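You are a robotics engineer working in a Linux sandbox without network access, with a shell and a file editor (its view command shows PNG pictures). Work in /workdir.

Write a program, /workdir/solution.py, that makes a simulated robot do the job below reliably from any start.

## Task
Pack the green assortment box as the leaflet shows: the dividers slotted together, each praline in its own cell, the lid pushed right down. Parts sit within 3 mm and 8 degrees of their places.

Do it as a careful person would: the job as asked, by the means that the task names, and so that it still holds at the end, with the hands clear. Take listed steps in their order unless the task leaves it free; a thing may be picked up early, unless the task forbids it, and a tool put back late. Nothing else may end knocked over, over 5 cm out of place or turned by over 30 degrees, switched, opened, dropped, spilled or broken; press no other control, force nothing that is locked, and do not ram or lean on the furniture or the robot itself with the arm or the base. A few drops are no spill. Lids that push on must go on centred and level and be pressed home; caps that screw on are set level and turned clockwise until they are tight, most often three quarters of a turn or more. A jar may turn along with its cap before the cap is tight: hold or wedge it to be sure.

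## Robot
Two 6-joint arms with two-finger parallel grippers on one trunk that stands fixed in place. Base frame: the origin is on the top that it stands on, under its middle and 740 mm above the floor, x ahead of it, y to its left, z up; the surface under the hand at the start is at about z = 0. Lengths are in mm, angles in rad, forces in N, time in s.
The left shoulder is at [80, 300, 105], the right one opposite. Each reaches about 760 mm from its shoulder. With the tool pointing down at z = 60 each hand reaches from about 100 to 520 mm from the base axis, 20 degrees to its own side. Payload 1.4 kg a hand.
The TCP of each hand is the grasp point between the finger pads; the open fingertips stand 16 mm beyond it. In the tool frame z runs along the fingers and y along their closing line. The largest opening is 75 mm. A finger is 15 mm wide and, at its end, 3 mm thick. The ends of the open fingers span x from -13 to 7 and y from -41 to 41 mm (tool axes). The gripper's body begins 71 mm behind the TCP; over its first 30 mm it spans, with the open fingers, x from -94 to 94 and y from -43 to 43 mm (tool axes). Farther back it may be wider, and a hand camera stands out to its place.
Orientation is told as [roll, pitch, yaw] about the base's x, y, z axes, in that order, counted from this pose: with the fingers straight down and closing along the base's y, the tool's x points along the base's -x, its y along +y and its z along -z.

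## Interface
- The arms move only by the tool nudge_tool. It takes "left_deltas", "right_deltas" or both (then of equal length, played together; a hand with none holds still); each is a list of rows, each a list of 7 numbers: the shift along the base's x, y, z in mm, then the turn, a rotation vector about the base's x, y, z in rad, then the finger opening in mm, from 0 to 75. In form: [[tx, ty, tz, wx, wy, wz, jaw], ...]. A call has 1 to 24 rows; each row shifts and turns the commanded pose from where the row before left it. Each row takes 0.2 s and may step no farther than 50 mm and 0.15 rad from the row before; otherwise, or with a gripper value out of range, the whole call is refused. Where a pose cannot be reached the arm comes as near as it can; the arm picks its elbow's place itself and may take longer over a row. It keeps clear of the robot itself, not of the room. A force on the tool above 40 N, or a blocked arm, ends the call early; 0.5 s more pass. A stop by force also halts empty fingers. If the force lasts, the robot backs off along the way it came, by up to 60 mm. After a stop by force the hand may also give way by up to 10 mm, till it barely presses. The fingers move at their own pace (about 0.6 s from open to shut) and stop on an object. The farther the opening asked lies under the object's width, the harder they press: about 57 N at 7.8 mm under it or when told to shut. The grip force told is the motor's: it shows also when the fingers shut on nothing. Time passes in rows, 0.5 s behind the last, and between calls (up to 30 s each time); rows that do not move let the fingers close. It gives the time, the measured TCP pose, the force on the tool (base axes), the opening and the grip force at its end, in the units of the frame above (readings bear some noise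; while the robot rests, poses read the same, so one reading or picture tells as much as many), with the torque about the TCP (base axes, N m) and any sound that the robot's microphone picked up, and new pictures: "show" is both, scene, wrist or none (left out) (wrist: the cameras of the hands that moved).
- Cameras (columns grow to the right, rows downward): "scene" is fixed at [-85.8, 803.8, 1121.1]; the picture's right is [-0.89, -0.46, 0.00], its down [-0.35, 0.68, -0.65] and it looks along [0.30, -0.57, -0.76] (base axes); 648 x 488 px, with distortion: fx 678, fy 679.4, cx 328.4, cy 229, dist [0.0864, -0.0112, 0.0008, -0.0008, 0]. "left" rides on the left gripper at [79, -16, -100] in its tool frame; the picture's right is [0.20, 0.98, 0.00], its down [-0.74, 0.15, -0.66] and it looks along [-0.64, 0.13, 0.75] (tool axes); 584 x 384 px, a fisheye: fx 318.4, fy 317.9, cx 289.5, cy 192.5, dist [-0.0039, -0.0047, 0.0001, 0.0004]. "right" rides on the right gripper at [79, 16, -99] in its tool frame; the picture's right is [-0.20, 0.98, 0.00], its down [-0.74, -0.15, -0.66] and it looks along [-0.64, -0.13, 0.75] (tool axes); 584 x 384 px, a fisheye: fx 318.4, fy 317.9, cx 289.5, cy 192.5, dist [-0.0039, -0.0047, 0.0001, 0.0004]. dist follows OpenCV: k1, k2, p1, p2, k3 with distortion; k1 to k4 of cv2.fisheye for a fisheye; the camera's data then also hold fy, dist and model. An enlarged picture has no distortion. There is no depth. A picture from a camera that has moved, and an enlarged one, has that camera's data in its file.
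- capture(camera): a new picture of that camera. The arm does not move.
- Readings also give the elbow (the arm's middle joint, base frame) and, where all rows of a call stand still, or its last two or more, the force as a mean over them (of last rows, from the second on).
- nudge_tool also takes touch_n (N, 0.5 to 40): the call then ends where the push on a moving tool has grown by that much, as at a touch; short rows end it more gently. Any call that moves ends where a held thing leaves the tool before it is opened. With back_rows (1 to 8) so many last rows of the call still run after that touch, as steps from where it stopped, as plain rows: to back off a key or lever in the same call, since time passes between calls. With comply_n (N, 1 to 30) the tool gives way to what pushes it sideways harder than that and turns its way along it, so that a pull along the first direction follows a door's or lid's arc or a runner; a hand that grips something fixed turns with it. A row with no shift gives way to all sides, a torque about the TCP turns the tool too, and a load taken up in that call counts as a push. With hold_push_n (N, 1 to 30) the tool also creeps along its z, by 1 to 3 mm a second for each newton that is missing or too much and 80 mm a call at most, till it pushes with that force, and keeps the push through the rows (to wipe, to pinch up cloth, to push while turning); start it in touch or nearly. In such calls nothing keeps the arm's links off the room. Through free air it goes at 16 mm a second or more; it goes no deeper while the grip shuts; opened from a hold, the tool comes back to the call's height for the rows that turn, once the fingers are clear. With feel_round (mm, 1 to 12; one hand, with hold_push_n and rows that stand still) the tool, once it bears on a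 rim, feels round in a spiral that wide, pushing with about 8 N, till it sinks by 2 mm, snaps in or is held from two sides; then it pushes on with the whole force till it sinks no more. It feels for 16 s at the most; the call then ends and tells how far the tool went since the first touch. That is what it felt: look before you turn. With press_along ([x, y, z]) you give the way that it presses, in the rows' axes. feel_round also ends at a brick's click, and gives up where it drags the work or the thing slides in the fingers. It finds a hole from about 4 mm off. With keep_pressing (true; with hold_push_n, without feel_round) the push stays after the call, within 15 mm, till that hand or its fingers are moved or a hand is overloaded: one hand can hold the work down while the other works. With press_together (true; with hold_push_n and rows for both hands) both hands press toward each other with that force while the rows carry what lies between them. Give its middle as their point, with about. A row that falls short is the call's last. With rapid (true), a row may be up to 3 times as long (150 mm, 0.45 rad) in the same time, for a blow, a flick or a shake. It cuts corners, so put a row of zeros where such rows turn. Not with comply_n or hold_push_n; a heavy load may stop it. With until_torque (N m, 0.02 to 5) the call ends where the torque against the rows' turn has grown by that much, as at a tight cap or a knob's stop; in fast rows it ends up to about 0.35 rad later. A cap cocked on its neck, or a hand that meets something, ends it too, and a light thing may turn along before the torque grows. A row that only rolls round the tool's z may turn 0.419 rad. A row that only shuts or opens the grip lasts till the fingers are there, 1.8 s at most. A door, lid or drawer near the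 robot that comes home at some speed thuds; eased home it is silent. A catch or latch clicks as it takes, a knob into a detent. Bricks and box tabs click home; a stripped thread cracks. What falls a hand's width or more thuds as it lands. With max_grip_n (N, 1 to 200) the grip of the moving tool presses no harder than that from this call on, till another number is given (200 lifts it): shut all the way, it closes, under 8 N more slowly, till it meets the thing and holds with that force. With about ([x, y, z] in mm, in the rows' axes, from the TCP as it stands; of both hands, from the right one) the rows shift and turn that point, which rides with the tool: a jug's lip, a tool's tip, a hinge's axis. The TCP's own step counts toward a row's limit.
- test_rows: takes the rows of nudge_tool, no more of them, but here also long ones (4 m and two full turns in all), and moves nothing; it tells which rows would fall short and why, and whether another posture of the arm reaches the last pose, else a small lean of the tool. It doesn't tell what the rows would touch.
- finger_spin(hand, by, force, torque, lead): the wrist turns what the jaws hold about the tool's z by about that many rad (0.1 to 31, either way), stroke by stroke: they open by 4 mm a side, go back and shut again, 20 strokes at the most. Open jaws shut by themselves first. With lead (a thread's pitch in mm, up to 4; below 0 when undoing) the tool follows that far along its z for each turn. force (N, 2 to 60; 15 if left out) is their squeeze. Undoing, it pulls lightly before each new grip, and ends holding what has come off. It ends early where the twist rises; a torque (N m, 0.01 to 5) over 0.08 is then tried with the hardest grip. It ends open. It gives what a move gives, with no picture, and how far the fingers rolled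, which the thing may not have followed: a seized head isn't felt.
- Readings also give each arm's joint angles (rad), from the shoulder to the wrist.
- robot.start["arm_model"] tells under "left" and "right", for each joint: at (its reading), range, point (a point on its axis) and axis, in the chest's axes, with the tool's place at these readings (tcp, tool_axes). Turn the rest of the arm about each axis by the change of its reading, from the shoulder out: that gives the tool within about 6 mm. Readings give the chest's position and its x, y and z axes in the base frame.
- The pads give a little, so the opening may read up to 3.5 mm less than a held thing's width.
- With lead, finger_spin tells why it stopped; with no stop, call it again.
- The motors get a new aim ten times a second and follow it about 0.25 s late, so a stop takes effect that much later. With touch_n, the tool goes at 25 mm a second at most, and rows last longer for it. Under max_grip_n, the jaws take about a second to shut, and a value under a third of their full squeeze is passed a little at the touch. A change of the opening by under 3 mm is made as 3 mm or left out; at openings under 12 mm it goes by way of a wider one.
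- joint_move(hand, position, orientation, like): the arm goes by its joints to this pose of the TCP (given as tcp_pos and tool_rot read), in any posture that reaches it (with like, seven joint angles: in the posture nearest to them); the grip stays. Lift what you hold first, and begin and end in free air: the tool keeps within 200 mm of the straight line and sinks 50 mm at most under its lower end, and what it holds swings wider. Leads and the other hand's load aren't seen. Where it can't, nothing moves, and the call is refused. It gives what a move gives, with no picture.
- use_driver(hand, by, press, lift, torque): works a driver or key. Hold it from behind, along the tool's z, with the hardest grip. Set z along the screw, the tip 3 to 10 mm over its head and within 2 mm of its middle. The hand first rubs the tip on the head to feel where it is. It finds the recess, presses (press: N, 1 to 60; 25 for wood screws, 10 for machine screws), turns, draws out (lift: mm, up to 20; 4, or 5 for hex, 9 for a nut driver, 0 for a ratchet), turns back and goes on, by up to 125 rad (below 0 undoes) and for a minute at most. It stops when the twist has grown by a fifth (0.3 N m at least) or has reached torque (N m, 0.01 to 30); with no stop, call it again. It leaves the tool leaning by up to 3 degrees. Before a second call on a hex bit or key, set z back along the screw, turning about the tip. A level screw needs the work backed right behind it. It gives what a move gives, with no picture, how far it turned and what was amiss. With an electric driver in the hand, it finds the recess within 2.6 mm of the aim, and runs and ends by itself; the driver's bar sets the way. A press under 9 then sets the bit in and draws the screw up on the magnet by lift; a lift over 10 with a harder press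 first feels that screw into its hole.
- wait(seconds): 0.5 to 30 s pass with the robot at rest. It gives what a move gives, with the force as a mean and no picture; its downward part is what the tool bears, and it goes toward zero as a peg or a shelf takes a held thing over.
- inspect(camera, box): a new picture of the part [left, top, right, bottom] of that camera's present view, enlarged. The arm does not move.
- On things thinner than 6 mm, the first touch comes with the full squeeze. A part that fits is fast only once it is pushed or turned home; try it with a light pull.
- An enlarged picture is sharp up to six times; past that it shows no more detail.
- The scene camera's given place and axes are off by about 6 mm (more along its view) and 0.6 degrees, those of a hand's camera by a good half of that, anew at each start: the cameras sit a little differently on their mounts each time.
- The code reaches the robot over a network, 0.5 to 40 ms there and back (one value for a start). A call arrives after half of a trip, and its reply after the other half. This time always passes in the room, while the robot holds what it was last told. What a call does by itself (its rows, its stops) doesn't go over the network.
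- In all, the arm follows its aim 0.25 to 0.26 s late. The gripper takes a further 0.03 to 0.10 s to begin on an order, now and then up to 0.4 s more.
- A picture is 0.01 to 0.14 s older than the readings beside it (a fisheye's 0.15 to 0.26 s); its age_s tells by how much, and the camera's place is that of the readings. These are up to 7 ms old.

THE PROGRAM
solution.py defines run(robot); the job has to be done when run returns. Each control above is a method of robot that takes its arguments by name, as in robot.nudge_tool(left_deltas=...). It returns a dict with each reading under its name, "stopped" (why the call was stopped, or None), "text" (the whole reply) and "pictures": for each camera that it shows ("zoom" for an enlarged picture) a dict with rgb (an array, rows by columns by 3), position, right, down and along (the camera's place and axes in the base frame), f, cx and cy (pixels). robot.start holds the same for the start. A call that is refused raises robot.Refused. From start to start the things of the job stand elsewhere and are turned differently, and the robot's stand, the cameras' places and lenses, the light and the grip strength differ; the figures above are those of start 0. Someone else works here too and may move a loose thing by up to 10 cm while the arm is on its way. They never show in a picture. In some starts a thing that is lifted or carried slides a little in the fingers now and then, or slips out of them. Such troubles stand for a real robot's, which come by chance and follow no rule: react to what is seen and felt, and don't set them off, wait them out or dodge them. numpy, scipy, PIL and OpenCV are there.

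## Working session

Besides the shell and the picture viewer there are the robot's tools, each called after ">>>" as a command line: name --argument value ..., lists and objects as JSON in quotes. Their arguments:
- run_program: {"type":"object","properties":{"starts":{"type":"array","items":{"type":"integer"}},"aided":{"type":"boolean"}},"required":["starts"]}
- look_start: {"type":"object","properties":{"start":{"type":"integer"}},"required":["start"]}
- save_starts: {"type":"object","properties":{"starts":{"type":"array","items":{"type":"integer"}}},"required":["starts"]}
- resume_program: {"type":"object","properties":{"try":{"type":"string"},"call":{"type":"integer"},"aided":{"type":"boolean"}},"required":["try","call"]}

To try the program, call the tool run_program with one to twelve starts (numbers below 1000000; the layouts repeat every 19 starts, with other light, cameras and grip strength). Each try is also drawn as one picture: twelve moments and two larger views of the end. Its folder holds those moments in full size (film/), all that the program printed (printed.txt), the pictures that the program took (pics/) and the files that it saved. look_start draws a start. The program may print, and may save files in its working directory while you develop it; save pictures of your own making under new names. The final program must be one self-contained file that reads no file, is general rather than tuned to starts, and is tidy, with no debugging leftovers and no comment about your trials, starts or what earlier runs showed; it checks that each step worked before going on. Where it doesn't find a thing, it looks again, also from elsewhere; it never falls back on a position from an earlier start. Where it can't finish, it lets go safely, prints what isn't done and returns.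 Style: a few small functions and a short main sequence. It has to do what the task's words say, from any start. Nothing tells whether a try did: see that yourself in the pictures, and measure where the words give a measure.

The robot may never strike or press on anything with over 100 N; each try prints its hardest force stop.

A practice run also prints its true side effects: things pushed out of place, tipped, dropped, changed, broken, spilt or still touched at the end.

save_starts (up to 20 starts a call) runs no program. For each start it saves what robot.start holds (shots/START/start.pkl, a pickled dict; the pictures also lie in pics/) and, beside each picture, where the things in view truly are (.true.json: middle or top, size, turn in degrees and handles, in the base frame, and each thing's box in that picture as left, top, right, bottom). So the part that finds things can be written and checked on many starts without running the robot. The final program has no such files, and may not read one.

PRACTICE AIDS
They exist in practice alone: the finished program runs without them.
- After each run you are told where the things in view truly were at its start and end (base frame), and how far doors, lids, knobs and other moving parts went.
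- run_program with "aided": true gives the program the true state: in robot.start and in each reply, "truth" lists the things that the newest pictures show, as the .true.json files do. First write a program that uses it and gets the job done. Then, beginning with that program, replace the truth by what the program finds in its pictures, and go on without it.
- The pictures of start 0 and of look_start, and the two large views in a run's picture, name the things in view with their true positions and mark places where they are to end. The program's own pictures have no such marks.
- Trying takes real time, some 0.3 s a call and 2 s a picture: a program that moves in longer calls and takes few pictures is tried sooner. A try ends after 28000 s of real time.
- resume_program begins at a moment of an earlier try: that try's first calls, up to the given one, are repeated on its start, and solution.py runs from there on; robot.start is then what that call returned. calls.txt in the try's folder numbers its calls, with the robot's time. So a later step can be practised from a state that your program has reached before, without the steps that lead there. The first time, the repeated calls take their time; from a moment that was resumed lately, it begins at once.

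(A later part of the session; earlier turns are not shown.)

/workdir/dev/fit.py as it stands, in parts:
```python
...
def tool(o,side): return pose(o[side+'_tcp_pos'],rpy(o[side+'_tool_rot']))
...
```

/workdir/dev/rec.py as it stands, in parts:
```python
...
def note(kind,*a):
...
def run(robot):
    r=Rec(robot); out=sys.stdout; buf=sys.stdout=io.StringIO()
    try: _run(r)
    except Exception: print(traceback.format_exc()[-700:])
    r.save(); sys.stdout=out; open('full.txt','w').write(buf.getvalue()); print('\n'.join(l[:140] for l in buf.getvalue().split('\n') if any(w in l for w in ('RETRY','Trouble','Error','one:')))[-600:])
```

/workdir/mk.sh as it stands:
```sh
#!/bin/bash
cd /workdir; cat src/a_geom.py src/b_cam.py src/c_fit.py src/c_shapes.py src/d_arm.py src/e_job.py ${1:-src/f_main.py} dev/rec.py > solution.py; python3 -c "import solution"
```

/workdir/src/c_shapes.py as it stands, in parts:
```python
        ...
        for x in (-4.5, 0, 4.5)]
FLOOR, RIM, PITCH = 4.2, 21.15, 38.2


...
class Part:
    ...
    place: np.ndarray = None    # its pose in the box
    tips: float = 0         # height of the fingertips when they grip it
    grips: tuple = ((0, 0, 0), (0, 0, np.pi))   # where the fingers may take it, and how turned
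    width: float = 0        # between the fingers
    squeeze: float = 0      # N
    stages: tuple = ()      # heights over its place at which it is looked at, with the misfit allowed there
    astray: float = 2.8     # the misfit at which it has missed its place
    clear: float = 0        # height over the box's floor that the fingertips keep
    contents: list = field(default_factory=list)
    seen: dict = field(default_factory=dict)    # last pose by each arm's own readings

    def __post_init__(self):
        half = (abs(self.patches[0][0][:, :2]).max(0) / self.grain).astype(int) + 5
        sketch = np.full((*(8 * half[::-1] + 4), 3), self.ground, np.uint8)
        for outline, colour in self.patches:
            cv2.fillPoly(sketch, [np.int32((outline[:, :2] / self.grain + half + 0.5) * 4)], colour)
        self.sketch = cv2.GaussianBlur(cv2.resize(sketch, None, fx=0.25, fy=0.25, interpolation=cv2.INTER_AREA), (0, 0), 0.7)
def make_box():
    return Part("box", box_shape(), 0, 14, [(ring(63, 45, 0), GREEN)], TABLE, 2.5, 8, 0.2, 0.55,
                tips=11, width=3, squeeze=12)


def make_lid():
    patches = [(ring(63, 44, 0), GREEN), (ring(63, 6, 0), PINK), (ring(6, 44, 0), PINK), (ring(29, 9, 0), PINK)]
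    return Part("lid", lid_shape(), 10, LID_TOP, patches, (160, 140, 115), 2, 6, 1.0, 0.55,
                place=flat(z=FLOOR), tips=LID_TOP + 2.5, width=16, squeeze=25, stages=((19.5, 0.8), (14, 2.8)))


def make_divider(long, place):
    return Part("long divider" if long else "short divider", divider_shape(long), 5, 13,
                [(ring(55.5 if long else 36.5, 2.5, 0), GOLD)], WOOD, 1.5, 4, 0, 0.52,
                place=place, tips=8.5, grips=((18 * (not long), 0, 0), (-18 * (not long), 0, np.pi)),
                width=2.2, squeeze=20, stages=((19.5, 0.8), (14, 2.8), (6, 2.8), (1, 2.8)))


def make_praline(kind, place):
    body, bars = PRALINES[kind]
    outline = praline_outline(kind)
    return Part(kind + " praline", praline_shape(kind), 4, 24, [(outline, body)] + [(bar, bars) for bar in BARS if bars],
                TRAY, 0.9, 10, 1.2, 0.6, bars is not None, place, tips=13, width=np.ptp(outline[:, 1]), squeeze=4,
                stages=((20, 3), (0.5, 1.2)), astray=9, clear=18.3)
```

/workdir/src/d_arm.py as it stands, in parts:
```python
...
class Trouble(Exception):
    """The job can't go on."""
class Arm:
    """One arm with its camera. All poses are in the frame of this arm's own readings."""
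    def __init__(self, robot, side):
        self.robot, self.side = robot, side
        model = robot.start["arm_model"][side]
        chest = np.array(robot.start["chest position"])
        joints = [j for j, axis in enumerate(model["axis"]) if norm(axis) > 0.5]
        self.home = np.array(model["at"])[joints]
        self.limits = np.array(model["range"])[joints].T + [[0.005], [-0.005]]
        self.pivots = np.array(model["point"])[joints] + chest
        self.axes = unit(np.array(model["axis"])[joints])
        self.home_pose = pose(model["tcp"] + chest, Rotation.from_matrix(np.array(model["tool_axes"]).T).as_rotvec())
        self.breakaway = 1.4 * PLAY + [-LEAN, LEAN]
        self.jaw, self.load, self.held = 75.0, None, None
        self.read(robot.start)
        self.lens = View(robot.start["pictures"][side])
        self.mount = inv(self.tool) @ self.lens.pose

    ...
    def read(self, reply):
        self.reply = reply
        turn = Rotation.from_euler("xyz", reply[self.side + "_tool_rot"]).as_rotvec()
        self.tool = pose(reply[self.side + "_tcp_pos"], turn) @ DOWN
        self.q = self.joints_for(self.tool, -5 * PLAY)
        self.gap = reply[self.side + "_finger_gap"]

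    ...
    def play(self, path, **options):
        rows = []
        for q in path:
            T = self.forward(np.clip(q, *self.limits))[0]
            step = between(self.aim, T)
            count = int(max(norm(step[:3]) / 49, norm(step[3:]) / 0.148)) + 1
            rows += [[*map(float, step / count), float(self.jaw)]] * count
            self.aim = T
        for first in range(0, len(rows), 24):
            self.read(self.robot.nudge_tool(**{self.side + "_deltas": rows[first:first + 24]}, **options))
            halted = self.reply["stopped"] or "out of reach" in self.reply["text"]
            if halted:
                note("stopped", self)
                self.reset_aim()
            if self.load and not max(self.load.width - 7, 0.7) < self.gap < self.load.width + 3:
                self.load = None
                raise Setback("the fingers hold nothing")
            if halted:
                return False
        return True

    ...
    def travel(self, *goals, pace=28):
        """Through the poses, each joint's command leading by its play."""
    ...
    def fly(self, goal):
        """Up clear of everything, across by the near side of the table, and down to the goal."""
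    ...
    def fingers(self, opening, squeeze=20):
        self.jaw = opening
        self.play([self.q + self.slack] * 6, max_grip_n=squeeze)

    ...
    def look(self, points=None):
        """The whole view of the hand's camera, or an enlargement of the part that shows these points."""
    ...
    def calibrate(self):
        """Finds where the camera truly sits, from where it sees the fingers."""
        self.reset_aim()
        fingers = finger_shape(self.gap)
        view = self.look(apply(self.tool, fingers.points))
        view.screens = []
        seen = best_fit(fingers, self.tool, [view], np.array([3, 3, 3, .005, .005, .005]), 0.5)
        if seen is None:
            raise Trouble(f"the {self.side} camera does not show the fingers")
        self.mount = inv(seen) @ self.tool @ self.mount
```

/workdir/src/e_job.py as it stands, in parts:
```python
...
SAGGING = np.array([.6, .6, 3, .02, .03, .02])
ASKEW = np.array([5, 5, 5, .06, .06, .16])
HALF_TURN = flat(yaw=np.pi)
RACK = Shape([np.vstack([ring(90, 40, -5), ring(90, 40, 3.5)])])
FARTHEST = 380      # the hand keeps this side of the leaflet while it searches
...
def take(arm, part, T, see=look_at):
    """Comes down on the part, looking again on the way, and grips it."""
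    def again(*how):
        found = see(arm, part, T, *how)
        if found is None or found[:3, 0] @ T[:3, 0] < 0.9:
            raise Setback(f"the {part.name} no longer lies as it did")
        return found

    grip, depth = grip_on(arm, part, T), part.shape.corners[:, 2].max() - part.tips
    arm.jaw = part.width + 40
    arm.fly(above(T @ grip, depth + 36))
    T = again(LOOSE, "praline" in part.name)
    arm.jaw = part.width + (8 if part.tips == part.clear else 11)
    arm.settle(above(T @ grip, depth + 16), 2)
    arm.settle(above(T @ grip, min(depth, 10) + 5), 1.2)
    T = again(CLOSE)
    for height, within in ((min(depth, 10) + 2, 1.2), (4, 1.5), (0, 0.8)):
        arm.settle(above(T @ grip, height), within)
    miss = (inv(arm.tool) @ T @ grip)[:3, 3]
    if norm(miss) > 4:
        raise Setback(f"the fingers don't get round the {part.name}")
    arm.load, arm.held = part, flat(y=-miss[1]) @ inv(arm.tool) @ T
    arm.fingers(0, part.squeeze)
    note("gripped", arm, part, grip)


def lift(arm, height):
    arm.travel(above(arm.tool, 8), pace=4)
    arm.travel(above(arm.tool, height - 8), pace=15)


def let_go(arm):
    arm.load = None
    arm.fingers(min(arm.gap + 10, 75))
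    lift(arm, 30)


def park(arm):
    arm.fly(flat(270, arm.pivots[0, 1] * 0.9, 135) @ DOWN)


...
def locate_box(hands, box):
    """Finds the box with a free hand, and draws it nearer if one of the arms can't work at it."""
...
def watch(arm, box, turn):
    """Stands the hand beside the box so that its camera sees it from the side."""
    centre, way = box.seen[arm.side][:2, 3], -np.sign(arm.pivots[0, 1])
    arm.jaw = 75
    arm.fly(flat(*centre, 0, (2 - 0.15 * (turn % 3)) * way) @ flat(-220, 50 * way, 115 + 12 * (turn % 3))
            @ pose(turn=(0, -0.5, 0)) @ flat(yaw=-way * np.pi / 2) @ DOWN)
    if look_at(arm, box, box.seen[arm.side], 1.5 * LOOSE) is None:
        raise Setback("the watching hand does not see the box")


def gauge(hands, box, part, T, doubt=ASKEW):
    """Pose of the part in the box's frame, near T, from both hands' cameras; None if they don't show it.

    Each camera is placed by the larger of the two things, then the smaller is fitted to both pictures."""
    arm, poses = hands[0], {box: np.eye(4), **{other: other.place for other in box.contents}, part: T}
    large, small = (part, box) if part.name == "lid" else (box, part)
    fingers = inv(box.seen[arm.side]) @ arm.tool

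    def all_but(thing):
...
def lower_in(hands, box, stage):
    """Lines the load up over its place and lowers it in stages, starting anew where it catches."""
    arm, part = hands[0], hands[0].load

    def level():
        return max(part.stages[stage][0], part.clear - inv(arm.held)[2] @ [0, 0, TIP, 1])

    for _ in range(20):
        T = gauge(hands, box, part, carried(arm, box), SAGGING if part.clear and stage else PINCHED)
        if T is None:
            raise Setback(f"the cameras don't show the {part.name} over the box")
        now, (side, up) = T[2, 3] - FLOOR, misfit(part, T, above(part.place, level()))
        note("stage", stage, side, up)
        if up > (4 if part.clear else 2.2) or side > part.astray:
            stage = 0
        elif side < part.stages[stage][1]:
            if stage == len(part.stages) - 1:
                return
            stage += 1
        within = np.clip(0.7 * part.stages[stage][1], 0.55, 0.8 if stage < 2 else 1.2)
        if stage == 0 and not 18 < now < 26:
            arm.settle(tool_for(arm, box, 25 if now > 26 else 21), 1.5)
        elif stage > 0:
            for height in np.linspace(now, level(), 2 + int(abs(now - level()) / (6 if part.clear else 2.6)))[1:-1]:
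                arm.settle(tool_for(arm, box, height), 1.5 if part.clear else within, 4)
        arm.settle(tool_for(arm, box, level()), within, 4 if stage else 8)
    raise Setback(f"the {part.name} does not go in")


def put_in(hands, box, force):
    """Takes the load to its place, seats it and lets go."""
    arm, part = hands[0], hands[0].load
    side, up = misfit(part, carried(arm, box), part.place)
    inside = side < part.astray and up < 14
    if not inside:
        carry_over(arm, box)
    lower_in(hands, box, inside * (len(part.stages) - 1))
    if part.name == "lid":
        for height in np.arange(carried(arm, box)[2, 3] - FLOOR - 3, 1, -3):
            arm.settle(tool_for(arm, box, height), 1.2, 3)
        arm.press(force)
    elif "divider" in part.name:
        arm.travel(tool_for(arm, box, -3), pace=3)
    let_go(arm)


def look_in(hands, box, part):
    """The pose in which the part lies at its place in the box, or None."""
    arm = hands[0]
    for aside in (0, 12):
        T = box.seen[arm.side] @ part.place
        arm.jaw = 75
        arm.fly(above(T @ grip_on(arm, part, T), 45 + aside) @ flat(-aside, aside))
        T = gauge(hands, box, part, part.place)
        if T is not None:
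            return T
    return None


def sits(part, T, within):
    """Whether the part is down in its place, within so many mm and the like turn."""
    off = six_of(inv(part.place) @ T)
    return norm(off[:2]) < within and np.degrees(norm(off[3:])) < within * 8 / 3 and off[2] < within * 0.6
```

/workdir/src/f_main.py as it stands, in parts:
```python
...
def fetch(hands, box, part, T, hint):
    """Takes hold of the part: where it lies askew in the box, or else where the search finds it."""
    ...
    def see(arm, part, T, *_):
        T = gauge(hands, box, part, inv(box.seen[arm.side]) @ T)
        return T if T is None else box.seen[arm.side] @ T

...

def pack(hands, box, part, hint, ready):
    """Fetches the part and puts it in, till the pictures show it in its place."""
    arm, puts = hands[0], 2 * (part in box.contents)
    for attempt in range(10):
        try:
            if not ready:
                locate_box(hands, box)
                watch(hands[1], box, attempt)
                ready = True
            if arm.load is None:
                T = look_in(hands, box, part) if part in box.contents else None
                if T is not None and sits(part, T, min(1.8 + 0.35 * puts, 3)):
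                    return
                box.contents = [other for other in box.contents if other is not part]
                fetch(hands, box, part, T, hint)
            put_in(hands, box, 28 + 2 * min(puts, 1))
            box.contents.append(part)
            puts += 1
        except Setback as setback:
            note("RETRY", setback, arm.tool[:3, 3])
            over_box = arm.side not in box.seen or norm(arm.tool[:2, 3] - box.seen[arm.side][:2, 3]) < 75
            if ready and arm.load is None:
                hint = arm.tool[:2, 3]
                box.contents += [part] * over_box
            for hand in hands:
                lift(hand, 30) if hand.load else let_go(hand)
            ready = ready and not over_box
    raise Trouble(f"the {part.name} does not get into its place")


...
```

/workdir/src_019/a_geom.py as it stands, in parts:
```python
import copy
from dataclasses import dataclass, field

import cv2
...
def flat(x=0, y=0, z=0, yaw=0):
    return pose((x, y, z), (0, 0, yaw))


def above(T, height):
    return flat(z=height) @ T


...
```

```bash
cd /workdir; cat dev/s.sh; dev/s.sh 021_start0 170 | tail -90
```

```text
#!/bin/bash
# condensed log
grep -v -E "\] (fit|colour|stage|TEXT)" /workdir/runs/$1/full.txt | sed -E 's/ +/ /g; s/ F \[.*gap/ gap/; s/\[ /[/g; s/ \]/]/g; s/-?0\. /0 /g' | cut -c1-${2:-130}
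[545] in box [0.2 -0.2 0.8 -0.8 1.1 -1.1] held [-1. -0.6 32.6 0.5 -0.9 5.4] gap 24.1
[551] FINAL orange praline [0.3 0.4 0 0.6 -1.1 0.4] held [-1. -0.6 32.6 0.5 -0.9 5.4] gap 74.9
[551] STEP violet praline
[572] gripped violet praline gap 21.4 F 2.7 held err [-0.4 0 -0.1 0.1 0 -0.2]
[577] in box [-3.5 -1.9 39. -1.4 0.5 0.3] held [-0.4 -0.1 30 0.3 -0.1 0.8] gap 21.4
[585] in box [1.1 0.2 19.6 -0.5 -0.2 -0.4] held [-0.3 -0.1 29.9 0.8 -0.2 0.9] gap 21.4
[592] in box [0.2 0.7 5. 0.1 0 0.] held [-0.3 0 30 0.8 -0.1 0.7] gap 21.4
[598] FINAL violet praline [0.1 1.5 0.2 0.9 -0.3 1.3] held [-0.3 0 30 0.8 -0.1 0.7] gap 74.9
[598] STEP raspberry praline
[601] FINAL raspberry praline [-0.9 -3.6 1.2 -6.7 0.4 3.3] held [-0.3 0 30 0.8 -0.1 0.7] gap 74.9
[604] FINAL raspberry praline [-1.1 -3.7 1.3 -6.8 0.8 3.4] held [-0.3 0 30 0.8 -0.1 0.7] gap 63.0
[611] FINAL raspberry praline [-0.9 -3.7 1.4 -6.1 0.3 1.9] held [-0.3 0 30 0.8 -0.1 0.7] gap 33.0
[621] gripped raspberry praline gap 18.5 F 2.5 held err [-0.2 0 -0.5 -0.1 0.1 -0.2]
[623] in box [-1.1 -4.4 0.7 -5.8 0.3 1.8] held [-0.6 0.7 35.7 0.3 -0.1 0.3] gap 18.5
[629] in box [1.1 1.1 1. 0.1 -0.7 -0.5] held [-0.4 0.5 34.4 0 0.4 0.6] gap 18.2
[634] in box [0.4 0.3 0.7 0 0.5 -0.4] held [-0.5 0.4 34.2 -0.1 -0.1 0.9] gap 18.2
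[640] FINAL raspberry praline [0.6 -3.1 1.2 -6.5 0.3 1.9] held [-0.5 0.4 34.2 -0.1 -0.1 0.9] gap 74.6
[643] FINAL raspberry praline [0.6 -3.4 1.3 -6.9 0.4 2.1] held [-0.5 0.4 34.2 -0.1 -0.1 0.9] gap 63.0
[649] FINAL raspberry praline [0.6 -3.5 1.4 -6.7 -0.1 0.3] held [-0.5 0.4 34.2 -0.1 -0.1 0.9] gap 33.0
[655] gripped raspberry praline gap 18.5 F 3.5 held err [0.5 -0.1 0.6 -0.2 0 0.4]
[657] in box [0.2 -3.8 -0.1 -7.2 0 0.3] held [0.2 0 35.2 -0.7 0 -0.4] gap 18.5
[663] in box [0.1 -3.7 1.5 -0.5 -0.4 -0.3] held [0.1 -0.1 34.6 -1. 0.1 -0.3] gap 18.5
[667] in box [0.2 -0.3 -0.7 0 -0.5 -0.1] held [0.3 -0.1 35. -1. 0.7 -0.3] gap 18.5
[673] FINAL raspberry praline [0.1 -4.6 1.2 -6.8 0.7 1.1] held [0.3 -0.1 35. -1. 0.7 -0.3] gap 74.9
[676] FINAL raspberry praline [0.2 -4.8 1.3 -7. 0.6 1.2] held [0.3 -0.1 35. -1. 0.7 -0.3] gap 63.0
[683] FINAL raspberry praline [-0.6 -5.1 1.9 -7.2 2.3 -0.3] held [0.3 -0.1 35. -1. 0.7 -0.3] gap 33.0
[689] gripped raspberry praline gap 18.5 F 3.4 held err [-0.4 0.1 0.3 0.1 -0.1 0.2]
[691] in box [-0.8 -5.7 0.6 -7.5 2.3 -0.5] held [-0.8 0.2 35.4 -0.3 0.1 0.1] gap 18.5
[697] in box [0.1 -5.3 1.8 -1.1 0.3 -0.3] held [-0.5 0.1 34.7 -0.7 -0.4 0.1] gap 17.2
[703] in box [0.4 -0.1 0.8 0.2 0.6 -0.2] held [-0.6 0.1 34.1 -0.5 -1.1 0.1] gap 17.2
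[708] FINAL raspberry praline None held [-0.6 0.1 34.1 -0.5 -1.1 0.1] gap 74.9
[711] FINAL raspberry praline [0.4 -4.8 1.6 -7.9 0.9 1.3] held [-0.6 0.1 34.1 -0.5 -1.1 0.1] gap 74.9
[714] FINAL raspberry praline [0.5 -4.9 1.6 -8.1 0.9 1.5] held [-0.6 0.1 34.1 -0.5 -1.1 0.1] gap 63.0
[719] FINAL raspberry praline [-0.1 -5.1 2. -7.9 2. -0.1] held [-0.6 0.1 34.1 -0.5 -1.1 0.1] gap 33.0
[726] gripped raspberry praline gap 16.8 F 6.7 held err [0.3 0 0.1 -0.1 -0.1 0.2]
[728] in box [-0.8 -6. 1. -7.9 2.5 -0.8] held [0.3 0.6 35.4 -0.1 -0.5 0.2] gap 16.8
[734] in box [-1.6 -6.7 2.3 -0.8 0.2 -0.3] held [0.8 0.5 35. -0.1 -0.6 0.5] gap 16.8
[740] in box [0.2 -1.3 -0.2 0 -0.9 -0.4] held [0.6 0.8 35.8 0.1 0.1 0.6] gap 16.5
[746] in box [0.5 1.7 1.4 0.4 0.6 0.] held [0.6 0.7 35. 0.3 -0.5 0.7] gap 16.5
[752] in box [-0.3 -0.8 0.8 0 -0.1 -0.3] held [0.5 0.8 35.4 0.5 -0.4 0.8] gap 16.5
[758] FINAL raspberry praline [-0.2 -5.3 1.6 -8.8 0.8 2.5] held [0.5 0.8 35.4 0.5 -0.4 0.8] gap 74.9
[761] FINAL raspberry praline [-0.2 -5.5 1.8 -9. 0.9 2.7] held [0.5 0.8 35.4 0.5 -0.4 0.8] gap 63.0
[772] FINAL raspberry praline [0.1 -5.3 1.7 -7.5 -0.3 0.4] held [0.5 0.8 35.4 0.5 -0.4 0.8] gap 33.0
[783] gripped raspberry praline gap 16.5 F 7.0 held err [-0.5 -0.1 0.6 -0.1 -0.1 0.]
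[785] in box [-0.6 -5.7 0.9 -7.5 1. 0.] held [-0.5 0.4 34.7 0.2 -1.5 0.1] gap 16.5
[791] in box [-0.3 -5.2 1.2 -0.6 0.6 0.] held [-0.4 0.4 34.1 0.4 -2. 0.3] gap 16.5
[794] in box [-1. -0.9 0.7 -0.6 -0.4 -0.6] held [-0.6 0.5 34.3 0.1 -2. 0.2] gap 16.5
[800] in box [1.2 -0.9 0.1 0 -0.2 0.2] held [-0.7 0.5 35. 0.1 -1.8 0.1] gap 16.5
[803] in box [0.8 0.5 1.2 0.1 0.8 0.3] held [-0.8 0.6 33.9 0 -2.9 0.] gap 16.5
[809] FINAL raspberry praline [1.4 -3.5 1.6 -8.4 0.5 2.] held [-0.8 0.6 33.9 0 -2.9 0.] gap 74.9
[812] FINAL raspberry praline [1.3 -3.7 1.7 -8.8 0.7 2.] held [-0.8 0.6 33.9 0 -2.9 0.] gap 63.4
[818] FINAL raspberry praline [1.5 -3.7 1.7 -8. -0.5 -0.8] held [-0.8 0.6 33.9 0 -2.9 0.] gap 30.0
[825] gripped raspberry praline gap 17.5 F 2.2 held err [0 -0.2 -0.1 -0.3 -0.1 0.]
[827] in box [1.5 -3.3 -0.4 -8.4 -1.6 -1.1] held [-0.2 0.1 36.7 -0.6 1. 0.3] gap 17.5
[833] in box [1.3 -2.1 -0.5 -1.4 -0.5 0.7] held [-0.7 -0.4 33.9 -1.1 1.2 -0.] gap 16.8
[839] in box [1. 0.2 -1. 0 -1. -0.] held [-0.7 -0.5 35. -1.3 2.1 -0.1] gap 16.8
[844] FINAL raspberry praline None held [-0.7 -0.5 35. -1.3 2.1 -0.1] gap 74.9
[847] FINAL raspberry praline [1.2 -6. 1.7 -8.7 0.4 1.6] held [-0.7 -0.5 35. -1.3 2.1 -0.1] gap 74.9
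[850] FINAL raspberry praline [0.9 -5.9 1.7 -8.8 1.1 1.8] held [-0.7 -0.5 35. -1.3 2.1 -0.1] gap 63.0
[856] FINAL raspberry praline [1.3 -6.1 1.7 -8.6 -0.4 -0.5] held [-0.7 -0.5 35. -1.3 2.1 -0.1] gap 31.4
[864] gripped raspberry praline gap 16.5 F 5.7 held err [-0.7 0 0.1 0 0.1 0.1]
[866] in box [0.7 -6.9 0.5 -9.1 0.3 -0.4] held [-0.9 0.4 35.7 -0.4 -0.8 -0.2] gap 16.5
[872] in box [0.5 -5.3 1.2 -1.2 0.7 0.] held [-1.1 0.3 34.4 -0.5 -1.9 -0.3] gap 16.5
[877] in box [-0.1 -0.1 1.3 -0.1 0 -0.1] held [-1.1 0.4 34.4 -0.6 -2. -0.3] gap 16.5
[883] FINAL raspberry praline [0.2 -4.5 1.7 -8.6 1.1 1.7] held [-1.1 0.4 34.4 -0.6 -2. -0.3] gap 74.9
[886] FINAL raspberry praline [0.3 -4.6 1.7 -8.8 1. 1.9] held [-1.1 0.4 34.4 -0.6 -2. -0.3] gap 63.0
[894] FINAL raspberry praline [0.4 -3.9 2.2 -5.9 0.9 -0.4] held [-1.1 0.4 34.4 -0.6 -2. -0.3] gap 33.0
[904] gripped raspberry praline gap 16.5 F 7.2 held err [-0.6 0 0.3 -0.1 0 0.]
[906] in box [0 -4. 1.2 -6.5 0.7 -0.4] held [-1. -0.1 34.9 -0.6 0 -0.1] gap 16.5
[912] in box [0.3 -2.6 0.8 -0.1 0.4 -0.5] held [-1.1 0.2 35.1 -0.3 -0.8 0.1] gap 16.5
[913] RETRY the fingers hold nothing [162.3 -25.7 38.9]
 ~~~~~~~~~^^^^^^^^^^^^^^^^^^^^^^^^^^^^^^^^^^^^^^^^^^^^^^^^^^^
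 File "solution.py", line 547, in play
 raise Setback("the fingers hold nothing")
<run_path>.Setback: the fingers hold nothing

During handling of the above exception, another exception occurred:

Traceback (most recent call last):
 File "solution.py", line 1049, in run
 try: _run(r)
 ~~~~^^^
 File "solution.py", line 1007, in run
 pack(hands, box, part, hint, ready=count > 0)
 ~~~~^^^^^^^^^^^^^^^^^^^^^^^^^^^^^^^^^^^^^^^^^
 File "solution.py", line 982, in pack
 box.contents += [part] * over_box
 ~~~~~~~^~~~~~~~~~
TypeError: can't multiply sequence by non-int of type 'numpy.bool'
```

```bash
cd /workdir; grep -E "STEP|FINAL|RETRY|gripped|pressed" runs/021_start6/full.txt | cut -c1-150; ls runs/021_start6
```

```text
[4] STEP long divider
[25] gripped box gap 2.6 F 14.2 held err [ 0.3  0.  -0.9  0.  -0.  -0.1]
[58] gripped long divider gap 1.5 F 19.8 held err [-0.1  0.1 -0.6  0.2  0.1  0. ]
[98] FINAL long divider [-0.6 -0.2 -0.1 -0.8 -0.  -0. ] held [ 1.  -0.  25.5 -0.1  0.4  0.1] F [0.4, 2.4, -3.2] gap 74.6
[98] STEP short divider
[118] gripped short divider gap 1.5 F 19.8 held err [ 0.1 -0.   0.1 -0.   0.1 -0. ]
[156] FINAL short divider [-0.1 -0.4  0.   0.3 -0.  -0.2] held [17.3  0.1 22.8 -0.2  0.2 -0.2] F [1.1, -1.3, 0.2] gap 74.6
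[156] STEP short divider
[176] gripped short divider gap 1.5 F 19.6 held err [-0.2 -0.1  0.2 -0.1 -0.1  0.1]
[218] FINAL short divider [ 0.9  0.2 -0.   0.4  0.  -0.3] held [17.9  0.1 25.5 -0.2 -2.4 -0.1] F [-1.0, 1.1, -1.3] gap 74.8
[218] STEP raspberry praline
[250] gripped raspberry praline gap 22.0 F 6.5 held err [-0.4  0.   0.2  0.1 -0.1 -0.1]
[282] FINAL raspberry praline [-0.7  0.1  0.3  0.1  0.5 -0.8] held [-1.5 -0.2 31.1 -0.5  0.1 -1.2] F [-0.3, -1.2, -2.2] gap 74.6
[282] STEP white praline
[309] gripped white praline gap 24.6 F 8.9 held err [-0.8 -0.  -0.4 -0.   0.1  0.2]
[338] FINAL white praline [-0.9  1.1 -0.3  0.  -0.1 -0.1] held [ 0.4 -0.4 30.2  0.1  0.2  0.9] F [-0.1, -1.7, -1.0] gap 74.8
[338] STEP dark praline
[363] gripped dark praline gap 22.7 F 4.5 held err [ 0.7  0.   0.   0.  -0.   0.1]
[388] FINAL dark praline [-0.5  0.8 -0.3 -0.4 -0.3  0.4] held [-0.3  0.3 30.4  0.2 -1.1 -0.5] F [0.5, 1.2, 0.0] gap 75.0
[388] STEP pistachio praline
[412] gripped pistachio praline gap 24.0 F 5.1 held err [ 0.   0.   0.   0.  -0.  -0.1]
[446] FINAL pistachio praline [ 0.8 -0.2 -0.4  0.1 -0.1 -0.2] held [ 0.5  0.1 27.7 -0.1 -0.2 -0.5] F [0.6, 2.7, -0.6] gap 74.8
[446] STEP orange praline
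[465] gripped orange praline gap 24.2 F 6.6 held err [ 0.3  0.1 -1.   0.1 -0.   0.2]
[493] FINAL orange praline [ 0.1  0.4 -0.4 -0.2 -0.1  0.3] held [-1.   0.6 30.2 -0.2  0.3  0.3] F [0.0, -0.3, -1.9] gap 75.0
[493] STEP violet praline
[510] gripped violet praline gap 21.8 F 3.4 held err [ 0.4 -0.1 -0.3 -0.1 -0.1 -0.1]
[536] FINAL violet praline [-0.1 -0.2  0.2 -0.1 -0.1  0.7] held [-0.8 -0.2 32.5  0.7 -1.   1.5] F [0.3, 2.0, -0.7] gap 75.0
[536] STEP raspberry praline
[539] FINAL raspberry praline [ 0.   0.7  0.1  0.8 -0.8 -0.7] held [-0.8 -0.2 32.5  0.7 -1.   1.5] F [0.0, -1.7, -1.5] gap 75.0
[539] STEP white praline
[542] FINAL white praline [-0.8  1.3 -0.3 -0.2 -0.2 -0.1] held [-0.8 -0.2 32.5  0.7 -1.   1.5] F [-0.5, 0.4, 0.4] gap 75.0
[542] STEP dark praline
[545] FINAL dark praline [-0.5  0.9 -0.3 -0.1 -0.2  0.4] held [-0.8 -0.2 32.5  0.7 -1.   1.5] F [0.8, 0.6, 0.5] gap 75.0
[545] STEP pistachio praline
[548] FINAL pistachio praline [ 0.9 -0.  -0.4  0.   0.1 -0.2] held [-0.8 -0.2 32.5  0.7 -1.   1.5] F [-0.7, -1.7, -0.6] gap 75.0
[548] STEP orange praline
[551] FINAL orange praline [ 0.   0.3 -0.4 -0.2 -0.   0.3] held [-0.8 -0.2 32.5  0.7 -1.   1.5] F [-1.2, 0.1, -0.1] gap 75.0
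[551] STEP lid
[583] gripped lid gap 16.3 F 21.4 held err [-0.1  0.1  0.1  0.1  0.1  0.2]
[605] pressed [203.8  47.2  53.5] [2.3, -2.3, 28.5]
[612] FINAL lid [ 0.1  0.9 -0.4 -0.6 -0.1 -0.1] held [-0.3  0.1 50.2 -0.   0.2 -0.2] F [-1.4, 3.3, -2.1] gap 75.0
calls.txt
film
film.png
fits.pkl
full.txt
log.pkl
pics
printed.txt
solution.py
```

```bash
cd /workdir; dev/s.sh 021_start3 150 | grep -v -E "^ |^$|Traceback|During" | tail -32; echo; dev/s.sh 021_start4 150 | grep -v -E "^ |^$|Traceback|During" | tail -14; grep -B1 -h "FINAL.*praline" runs/021_start6/full.txt runs/021_start0/full.txt runs/020_start1/full.txt | grep fit | awk '{for(i=1;i<=NF;i++) if($i=="q") printf "%s ", $(i+1)}'
```

```text
[423] in box [0.8 0.8 20.1 0.3 -1.2 -1.2] held [-2.7 0.3 30.8 -0.5 -1.1 0.7] gap 25.2
[432] in box [0.4 0.7 2.9 -0.7 -0.3 -0.2] held [-2.8 0.2 30.5 0.2 -1.3 1.3] gap 25.2
[438] FINAL white praline [-0.1 1.2 -0.2 -0.2 0.4 1.5] held [-2.8 0.2 30.5 0.2 -1.3 1.3] gap 75.0
[438] STEP dark praline
[460] gripped dark praline gap 22.6 F 3.1 held err [-0.3 0.1 -0.2 0.1 0 0.1]
[466] in box [3.3 0.9 42.7 -0.3 -0.3 -0.5] held [-1. -0.4 29.1 0.7 -0.4 -0.2] gap 22.6
[475] in box [-0.9 -0.6 20.6 0.1 0.3 0.4] held [-1.2 -0.4 29.2 0.7 -0.7 -0.4] gap 22.6
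[483] in box [-0.8 0.2 5.7 1.1 0.1 0.3] held [-1.4 -0.3 29.3 1.6 -0.7 -0.8] gap 22.6
[489] FINAL dark praline [-0.3 -0.2 -0.3 -0.6 -0.2 1.5] held [-1.4 -0.3 29.3 1.6 -0.7 -0.8] gap 74.8
[489] STEP pistachio praline
[515] gripped pistachio praline gap 23.8 F 5.9 held err [-0.2 0.1 -0.3 0.1 0.1 0.1]
[520] in box [-3.7 6.8 45. 1.6 1.5 0.] held [2.2 0.3 27.4 -0.5 1.5 -0.2] gap 23.8
[532] in box [0.8 1.4 20.4 0.2 1.1 -0.1] held [2.6 0.4 27.5 -0.7 2.5 0.1] gap 23.8
[540] in box [-0.7 0.9 6. 0.3 0.1 0.1] held [2. 0.3 28.3 -0.9 2.5 -0.3] gap 23.8
[546] FINAL pistachio praline [-0.7 0.7 -0.5 1. 0.8 0.5] held [2. 0.3 28.3 -0.9 2.5 -0.3] gap 74.8
[546] STEP orange praline
[571] gripped orange praline gap 21.6 F 14.4 held err [0.2 0 -0.4 0 0 0.1]
[576] in box [-2. 8.4 44.3 0.7 1.1 -0.9] held [1.2 1.2 30 -0.5 1.3 0.7] gap 23.0
[585] in box [1. -0.1 20.5 0.4 -0.3 -0.7] held [1.2 1.1 30 -0.8 1.1 1.4] gap 23.0
[595] in box [0.5 0.5 1.7 1.1 1. 0.2] held [0.7 1. 30.7 -1.5 2. 1.3] gap 23.0
[601] FINAL orange praline [-0.6 -4.3 -0.2 0.2 0.5 0.7] held [0.7 1. 30.7 -1.5 2. 1.3] gap 75.0
[604] FINAL orange praline [-0.5 -4.4 -0.2 -0.1 0.3 0.8] held [0.7 1. 30.7 -1.5 2. 1.3] gap 66.1
[613] FINAL orange praline [-0.1 -4.4 -0.2 -0.1 -0.2 0.6] held [0.7 1. 30.7 -1.5 2. 1.3] gap 33.2
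[625] gripped orange praline gap 22.3 F 5.2 held err [-0.3 0.1 -0.2 0.1 0.1 0.2]
[627] in box [0.5 -6.7 -0.2 -0.1 -1.7 1.3] held [1.9 -0.7 36.4 -0.4 -1.1 -0.9] gap 22.3
[632] in box [0.3 -0.9 0.2 -0.7 -0.5 -0.3] held [1.9 -1.1 36.2 0.2 -1.7 -0.5] gap 22.3
[638] FINAL orange praline [0.1 1. -0.2 0.6 0.9 0.2] held [1.9 -1.1 36.2 0.2 -1.7 -0.5] gap 75.0
[638] STEP violet praline
[644] RETRY the violet praline no longer lies as it did [260.5 -236.2 78.9]
OOSE, "praline" in part.name)
<run_path>.Setback: the violet praline no longer lies as it did
TypeError: can't multiply sequence by non-int of type 'numpy.bool'

[357] in box [0.3 -0.3 20.1 -0.6 -0.7 0.5] held [-2.2 -0.4 31.1 0.9 0.4 -1.] gap 21.8
[366] in box [-0.6 -0.7 3.2 0.2 -0.1 -0.1] held [-2.2 -0.4 31.2 0.9 0.5 -0.8] gap 21.8
[372] FINAL raspberry praline [-0.1 -0.4 0.4 -0.2 -1.5 0.2] held [-2.2 -0.4 31.2 0.9 0.5 -0.8] gap 74.8
[372] STEP white praline
[390] gripped white praline gap 24.8 F 7.9 held err [0.4 0 0.5 0 -0.1 -0.2]
[395] in box [-1.6 -2.4 44.2 0.2 -0.6 -0.6] held [-2.6 0 28.5 -1. -1.5 1.2] gap 24.8
[403] in box [-2.2 0 20.7 0.4 1.2 -0.4] held [-1.9 0.2 28.4 -1.1 -0.2 1.5] gap 24.8
[413] in box [-0.2 0 7.3 0.2 0.2 -0.3] held [-1.8 0.2 28.4 -1.1 0.1 1.8] gap 24.8
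[419] FINAL white praline [-0.2 0.1 -0.1 0.4 -0.1 1.] held [-1.8 0.2 28.4 -1.1 0.1 1.8] gap 74.8
[419] STEP dark praline
[425] RETRY the dark praline no longer lies as it did [330.1 -293.2 74.1]
(LOOSE, "praline" in part.name)
<run_path>.Setback: the dark praline no longer lies as it did
TypeError: can't multiply sequence by non-int of type 'numpy.bool'
0.68 0.65 0.73 0.75 0.82 0.91 0.72 0.62 0.71 0.75 0.81 0.54 0.57 0.68 0.62 0.83 0.78 0.60 0.52 0.49 0.60 0.56 0.50 0.59 0.56 0.46 0.52 0.54 0.51 0.47 0.55 0.51 0.50 0.54 0.54 0.46 0.51 0.56 0.54 0.50 0.53 0.51 0.46 0.70 0.63 0.79 0.79 0.79 0.85 0.65 0.64 0.69 0.67 0.81 0.90 0.88 0.84 0.94 0.68 0.57 0.85 0.67 0.80 
```

```bash
cd /workdir; rm -rf src_021; cp -r src src_021
python3 - <<'E'
import re
def sub(f,a,b,n=1):
    s=open(f).read(); assert s.count(a)>=1,(f,a); open(f,'w').write(s.replace(a,b) if n==0 else s.replace(a,b,n))
sub('src/a_geom.py','import copy\n','import copy\nfrom contextlib import suppress\n')
sub('src/c_shapes.py','clear=18.3','clear=19.2')
sub('src/d_arm.py','self.load.width - 7','self.load.width - 9')
sub('src/d_arm.py','self.jaw, self.load, self.held = 75.0, None, None','self.jaw, self.load, self.held, self.source = 75.0, None, None, None')
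sub('src/e_job.py','ASKEW = np.array([5, 5, 5, .06, .06, .16])\n','ASKEW = np.array([5, 5, 5, .06, .06, .16])\nUPRIGHT = np.array([5, 5, 1.5, .012, .012, .16])\n')
sub('src/e_job.py','''    arm.load, arm.held = part, flat(y=-miss[1]) @ inv(arm.tool) @ T
''','''    arm.load, arm.held, arm.source = part, flat(y=-miss[1]) @ inv(arm.tool) @ T, arm.tool
''')
sub('src/e_job.py','''    arm.load = None
    arm.fingers(min(arm.gap + 10, 75))
    lift(arm, 30)
''','''    """Opens the fingers, but not so far that they are wedged between walls, and lifts them clear."""
    arm.load = None
    arm.fingers(min(arm.gap + 10, 75))
    if arm.gap < arm.jaw - 1.8:
        note("WEDGED", arm.gap, arm.jaw)
        arm.fingers(arm.gap - 3.2)
    lift(arm, 30)


def put_back(arm):
    """Sets the load down where it was taken."""
    arm.fly(above(arm.source, 30))
    arm.travel(above(arm.source, 2), pace=4)
    let_go(arm)
''')
sub('src/e_job.py','def gauge(hands, box, part, T, doubt=ASKEW):','def gauge(hands, box, part, T, doubt):')
sub('src/e_job.py','''        elif side < part.stages[stage][1]:
''','''        elif side < part.stages[stage][1] and not (part.clear and stage and now < level() - 1.2):
''')
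sub('src/e_job.py','''    lower_in(hands, box, inside * (len(part.stages) - 1))''','''    lower_in(hands, box, len(part.stages) - 1 if inside else 0)''')
sub('src/e_job.py','T = gauge(hands, box, part, part.place)','T = gauge(hands, box, part, part.place, part.resting)')
sub('src/f_main.py','T = gauge(hands, box, part, inv(box.seen[arm.side]) @ T)','T = gauge(hands, box, part, inv(box.seen[arm.side]) @ T, part.resting)')
# doubts move to the parts' file
s=open('src/e_job.py').read()
blk=s[s.index('LOOSE ='):s.index('HALF_TURN =')]
open('src/e_job.py','w').write(s.replace(blk,''))
sub('src/c_shapes.py','FLOOR, RIM, PITCH = 4.2, 21.15, 38.2\n','''FLOOR, PITCH = 4.2, 38.2

# How far a pose may be from its guess: three shifts in mm, three turns in rad.
LOOSE = (7, 7, 7, .06, .06, .08)
CLOSE = (3, 3, 3, .025, .025, .03)
PINCHED = (4, 3, 4, .025, .09, .03)
SAGGING = (.6, .6, 3, .02, .03, .02)
ASKEW = (5, 5, 5, .06, .06, .16)
UPRIGHT = (5, 5, 1.5, .012, .012, .16)
''')
sub('src/c_shapes.py','''    contents: list =''','''    resting: tuple = ASKEW  # how it may lie in the box
    contents: list =''')
sub('src/c_shapes.py','clear=19.2)','clear=19.2, resting=UPRIGHT)')
sub('src/e_job.py','1.5 * LOOSE','np.multiply(1.5, LOOSE)')
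sub('src/d_arm.py','np.array([3, 3, 3, .005, .005, .005])','(3, 3, 3, .005, .005, .005)')
s=open('src/f_main.py').read()
a=s.index('def pack(');
s=s[:a]+'''def pack(hands, box, part, ready):
    """Fetches the part and puts it in, till the pictures show it in its place."""
    arm, puts = hands[0], 2 * (part in box.contents)
    hint = np.array([280, 0.85 * arm.pivots[0, 1]])
    for attempt in range(10):
        try:
            if not ready:
                locate_box(hands, box)
                watch(hands[1], box, attempt)
                ready = True
            if arm.load is None:
                T = look_in(hands, box, part) if part in box.contents else None
                if T is not None and sits(part, T, min(1.8 + 0.35 * puts, 3)):
                    return
                box.contents = [other for other in box.contents if other is not part]
                fetch(hands, box, part, T, hint)
            put_in(hands, box, 28 + 2 * min(puts, 1))
            box.contents.append(part)
            puts += 1
        except Setback as setback:
            note("RETRY", setback, arm.tool[:3, 3])
            for hand in hands:
                with suppress(Setback):
                    lift(hand, 30) if hand.load else let_go(hand)
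            if ready and arm.load is None:
                hint = arm.tool[:2, 3]
            if ready and norm(arm.tool[:2, 3] - box.seen[arm.side][:2, 3]) < 75:
                ready = False
                if arm.load is None and part not in box.contents:
                    box.contents.append(part)
    raise Trouble(f"the {part.name} does not get into its place")


def steps(left, right):
    """The leaflet's order, with the hand that packs and the hand that watches. The pralines get a second look."""
    dividers = [make_divider(True, flat(z=FLOOR))] + [make_divider(False, flat(x, 0, FLOOR, np.pi / 2))
                                                      for x in (-PITCH / 2, PITCH / 2)]
    pralines = [make_praline(kind, flat(column * PITCH, row * PITCH / 2, FLOOR)) for kind, column, row in (
        ("raspberry", 1, 1), ("white", 0, 1), ("dark", -1, 1), ("pistachio", -1, -1), ("orange", 0, -1), ("violet", 1, -1))]
    return ([((left, right), part) for part in dividers] + [((right, left), part) for part in pralines + pralines[:-1]]
            + [((left, right), make_lid())])


def run(robot):
    left, right, box = Arm(robot, "left"), Arm(robot, "right"), make_box()
    todo, last_hands = steps(left, right), None
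    try:
        left.calibrate()
        right.calibrate()
        while todo:
            hands, part = todo[0]
            note("STEP", part.name)
            pack(hands, box, part, ready=hands == last_hands)
            todo, last_hands = todo[1:], hands
        print("Done: the box is packed and closed.")
    except (Trouble, robot.Refused) as trouble:
        missing = dict.fromkeys(part.name for _, part in todo if part is todo[0][1] or part not in box.contents)
        print(f"Stopped, since {trouble}. Not done: {', '.join(missing)}.")
    for arm in (left, right):
        with suppress(Setback, robot.Refused):
            if arm.load:
                put_back(arm)
            park(arm)
'''
open('src/f_main.py','w').write(s)
E
grep -n "RIM" src/*.py; sed -i "s/('RETRY','Trouble','Error','one:')/('RETRY','Trouble','Error','one:','WEDGED')/" dev/rec.py; ./mk.sh; grep -n "doubt" src/c_fit.py; cat dev/t16.py | head -40
```

```text
83:def fit(shape, guess, T, views, doubt):
85:    stiff, random = np.diag(np.power(doubt, -2.0)), np.random.default_rng(0)
120:def best_fit(shape, guess, views, doubt, enough, radius=0):
125:        scatter = random.uniform(-1, 1, 6) * doubt * min(attempt / 3, 1) * [1, 1, 1, .4, .4, .6]
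126:        found.append(fit(shape, guesses[attempt % 2], guesses[attempt % 2] @ twist(scatter), views, doubt))
import pickle,sys,time,glob; sys.path.insert(0,'/workdir'); sys.path.insert(0,'/workdir/dev')
import solution as S
from solution import *
from mont import pics
shapes={len(s.points):s for s in [box_shape(),lid_shape(),divider_shape(True),divider_shape(False),finger_shape(75),RACK]}
for run in sorted(glob.glob('runs/019*')+glob.glob('runs/020*')+glob.glob('runs/017*')):
    L=pickle.load(open(f'{run}/log.pkl','rb')); P=pics(L[1:]); _,F=pickle.load(open(f'{run}/fits.pkl','rb')); k=0
    for n,guess,T,q,vs in F:
        if n in (248,152) and len(vs)==1 and q>0.4 and abs(T[1,3])>100:
            i=P[vs[0][0]][0]; prev=[x for x in L[:i+1] if x[0]=='nudge_tool'][-1][2]
            if prev['left_finger_gap']<70: continue
            v=View(P[vs[0][0]][2]); v.pose=vs[0][1]; v.screens=[(shapes[k],t,m) for k,t,m in vs[0][2] if k in shapes]
            h=shapes[n].corners[:,0].max()
            pts=apply(T,np.outer(np.array([-.92,-.8,-.6,-.2,0,.2,.6,.8,.92])*h,[1,0,0])+[0,0,17])
            t=np.log(sample(v.soft,v.pixels(pts))+.03)@shapes[n].tint
            print(run[5:],n,round(q,2),(t-np.median(t)).round(2),in_sight(v,pts).astype(int).sum(),'tilt',round(np.degrees(tilt_of(T))))
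```

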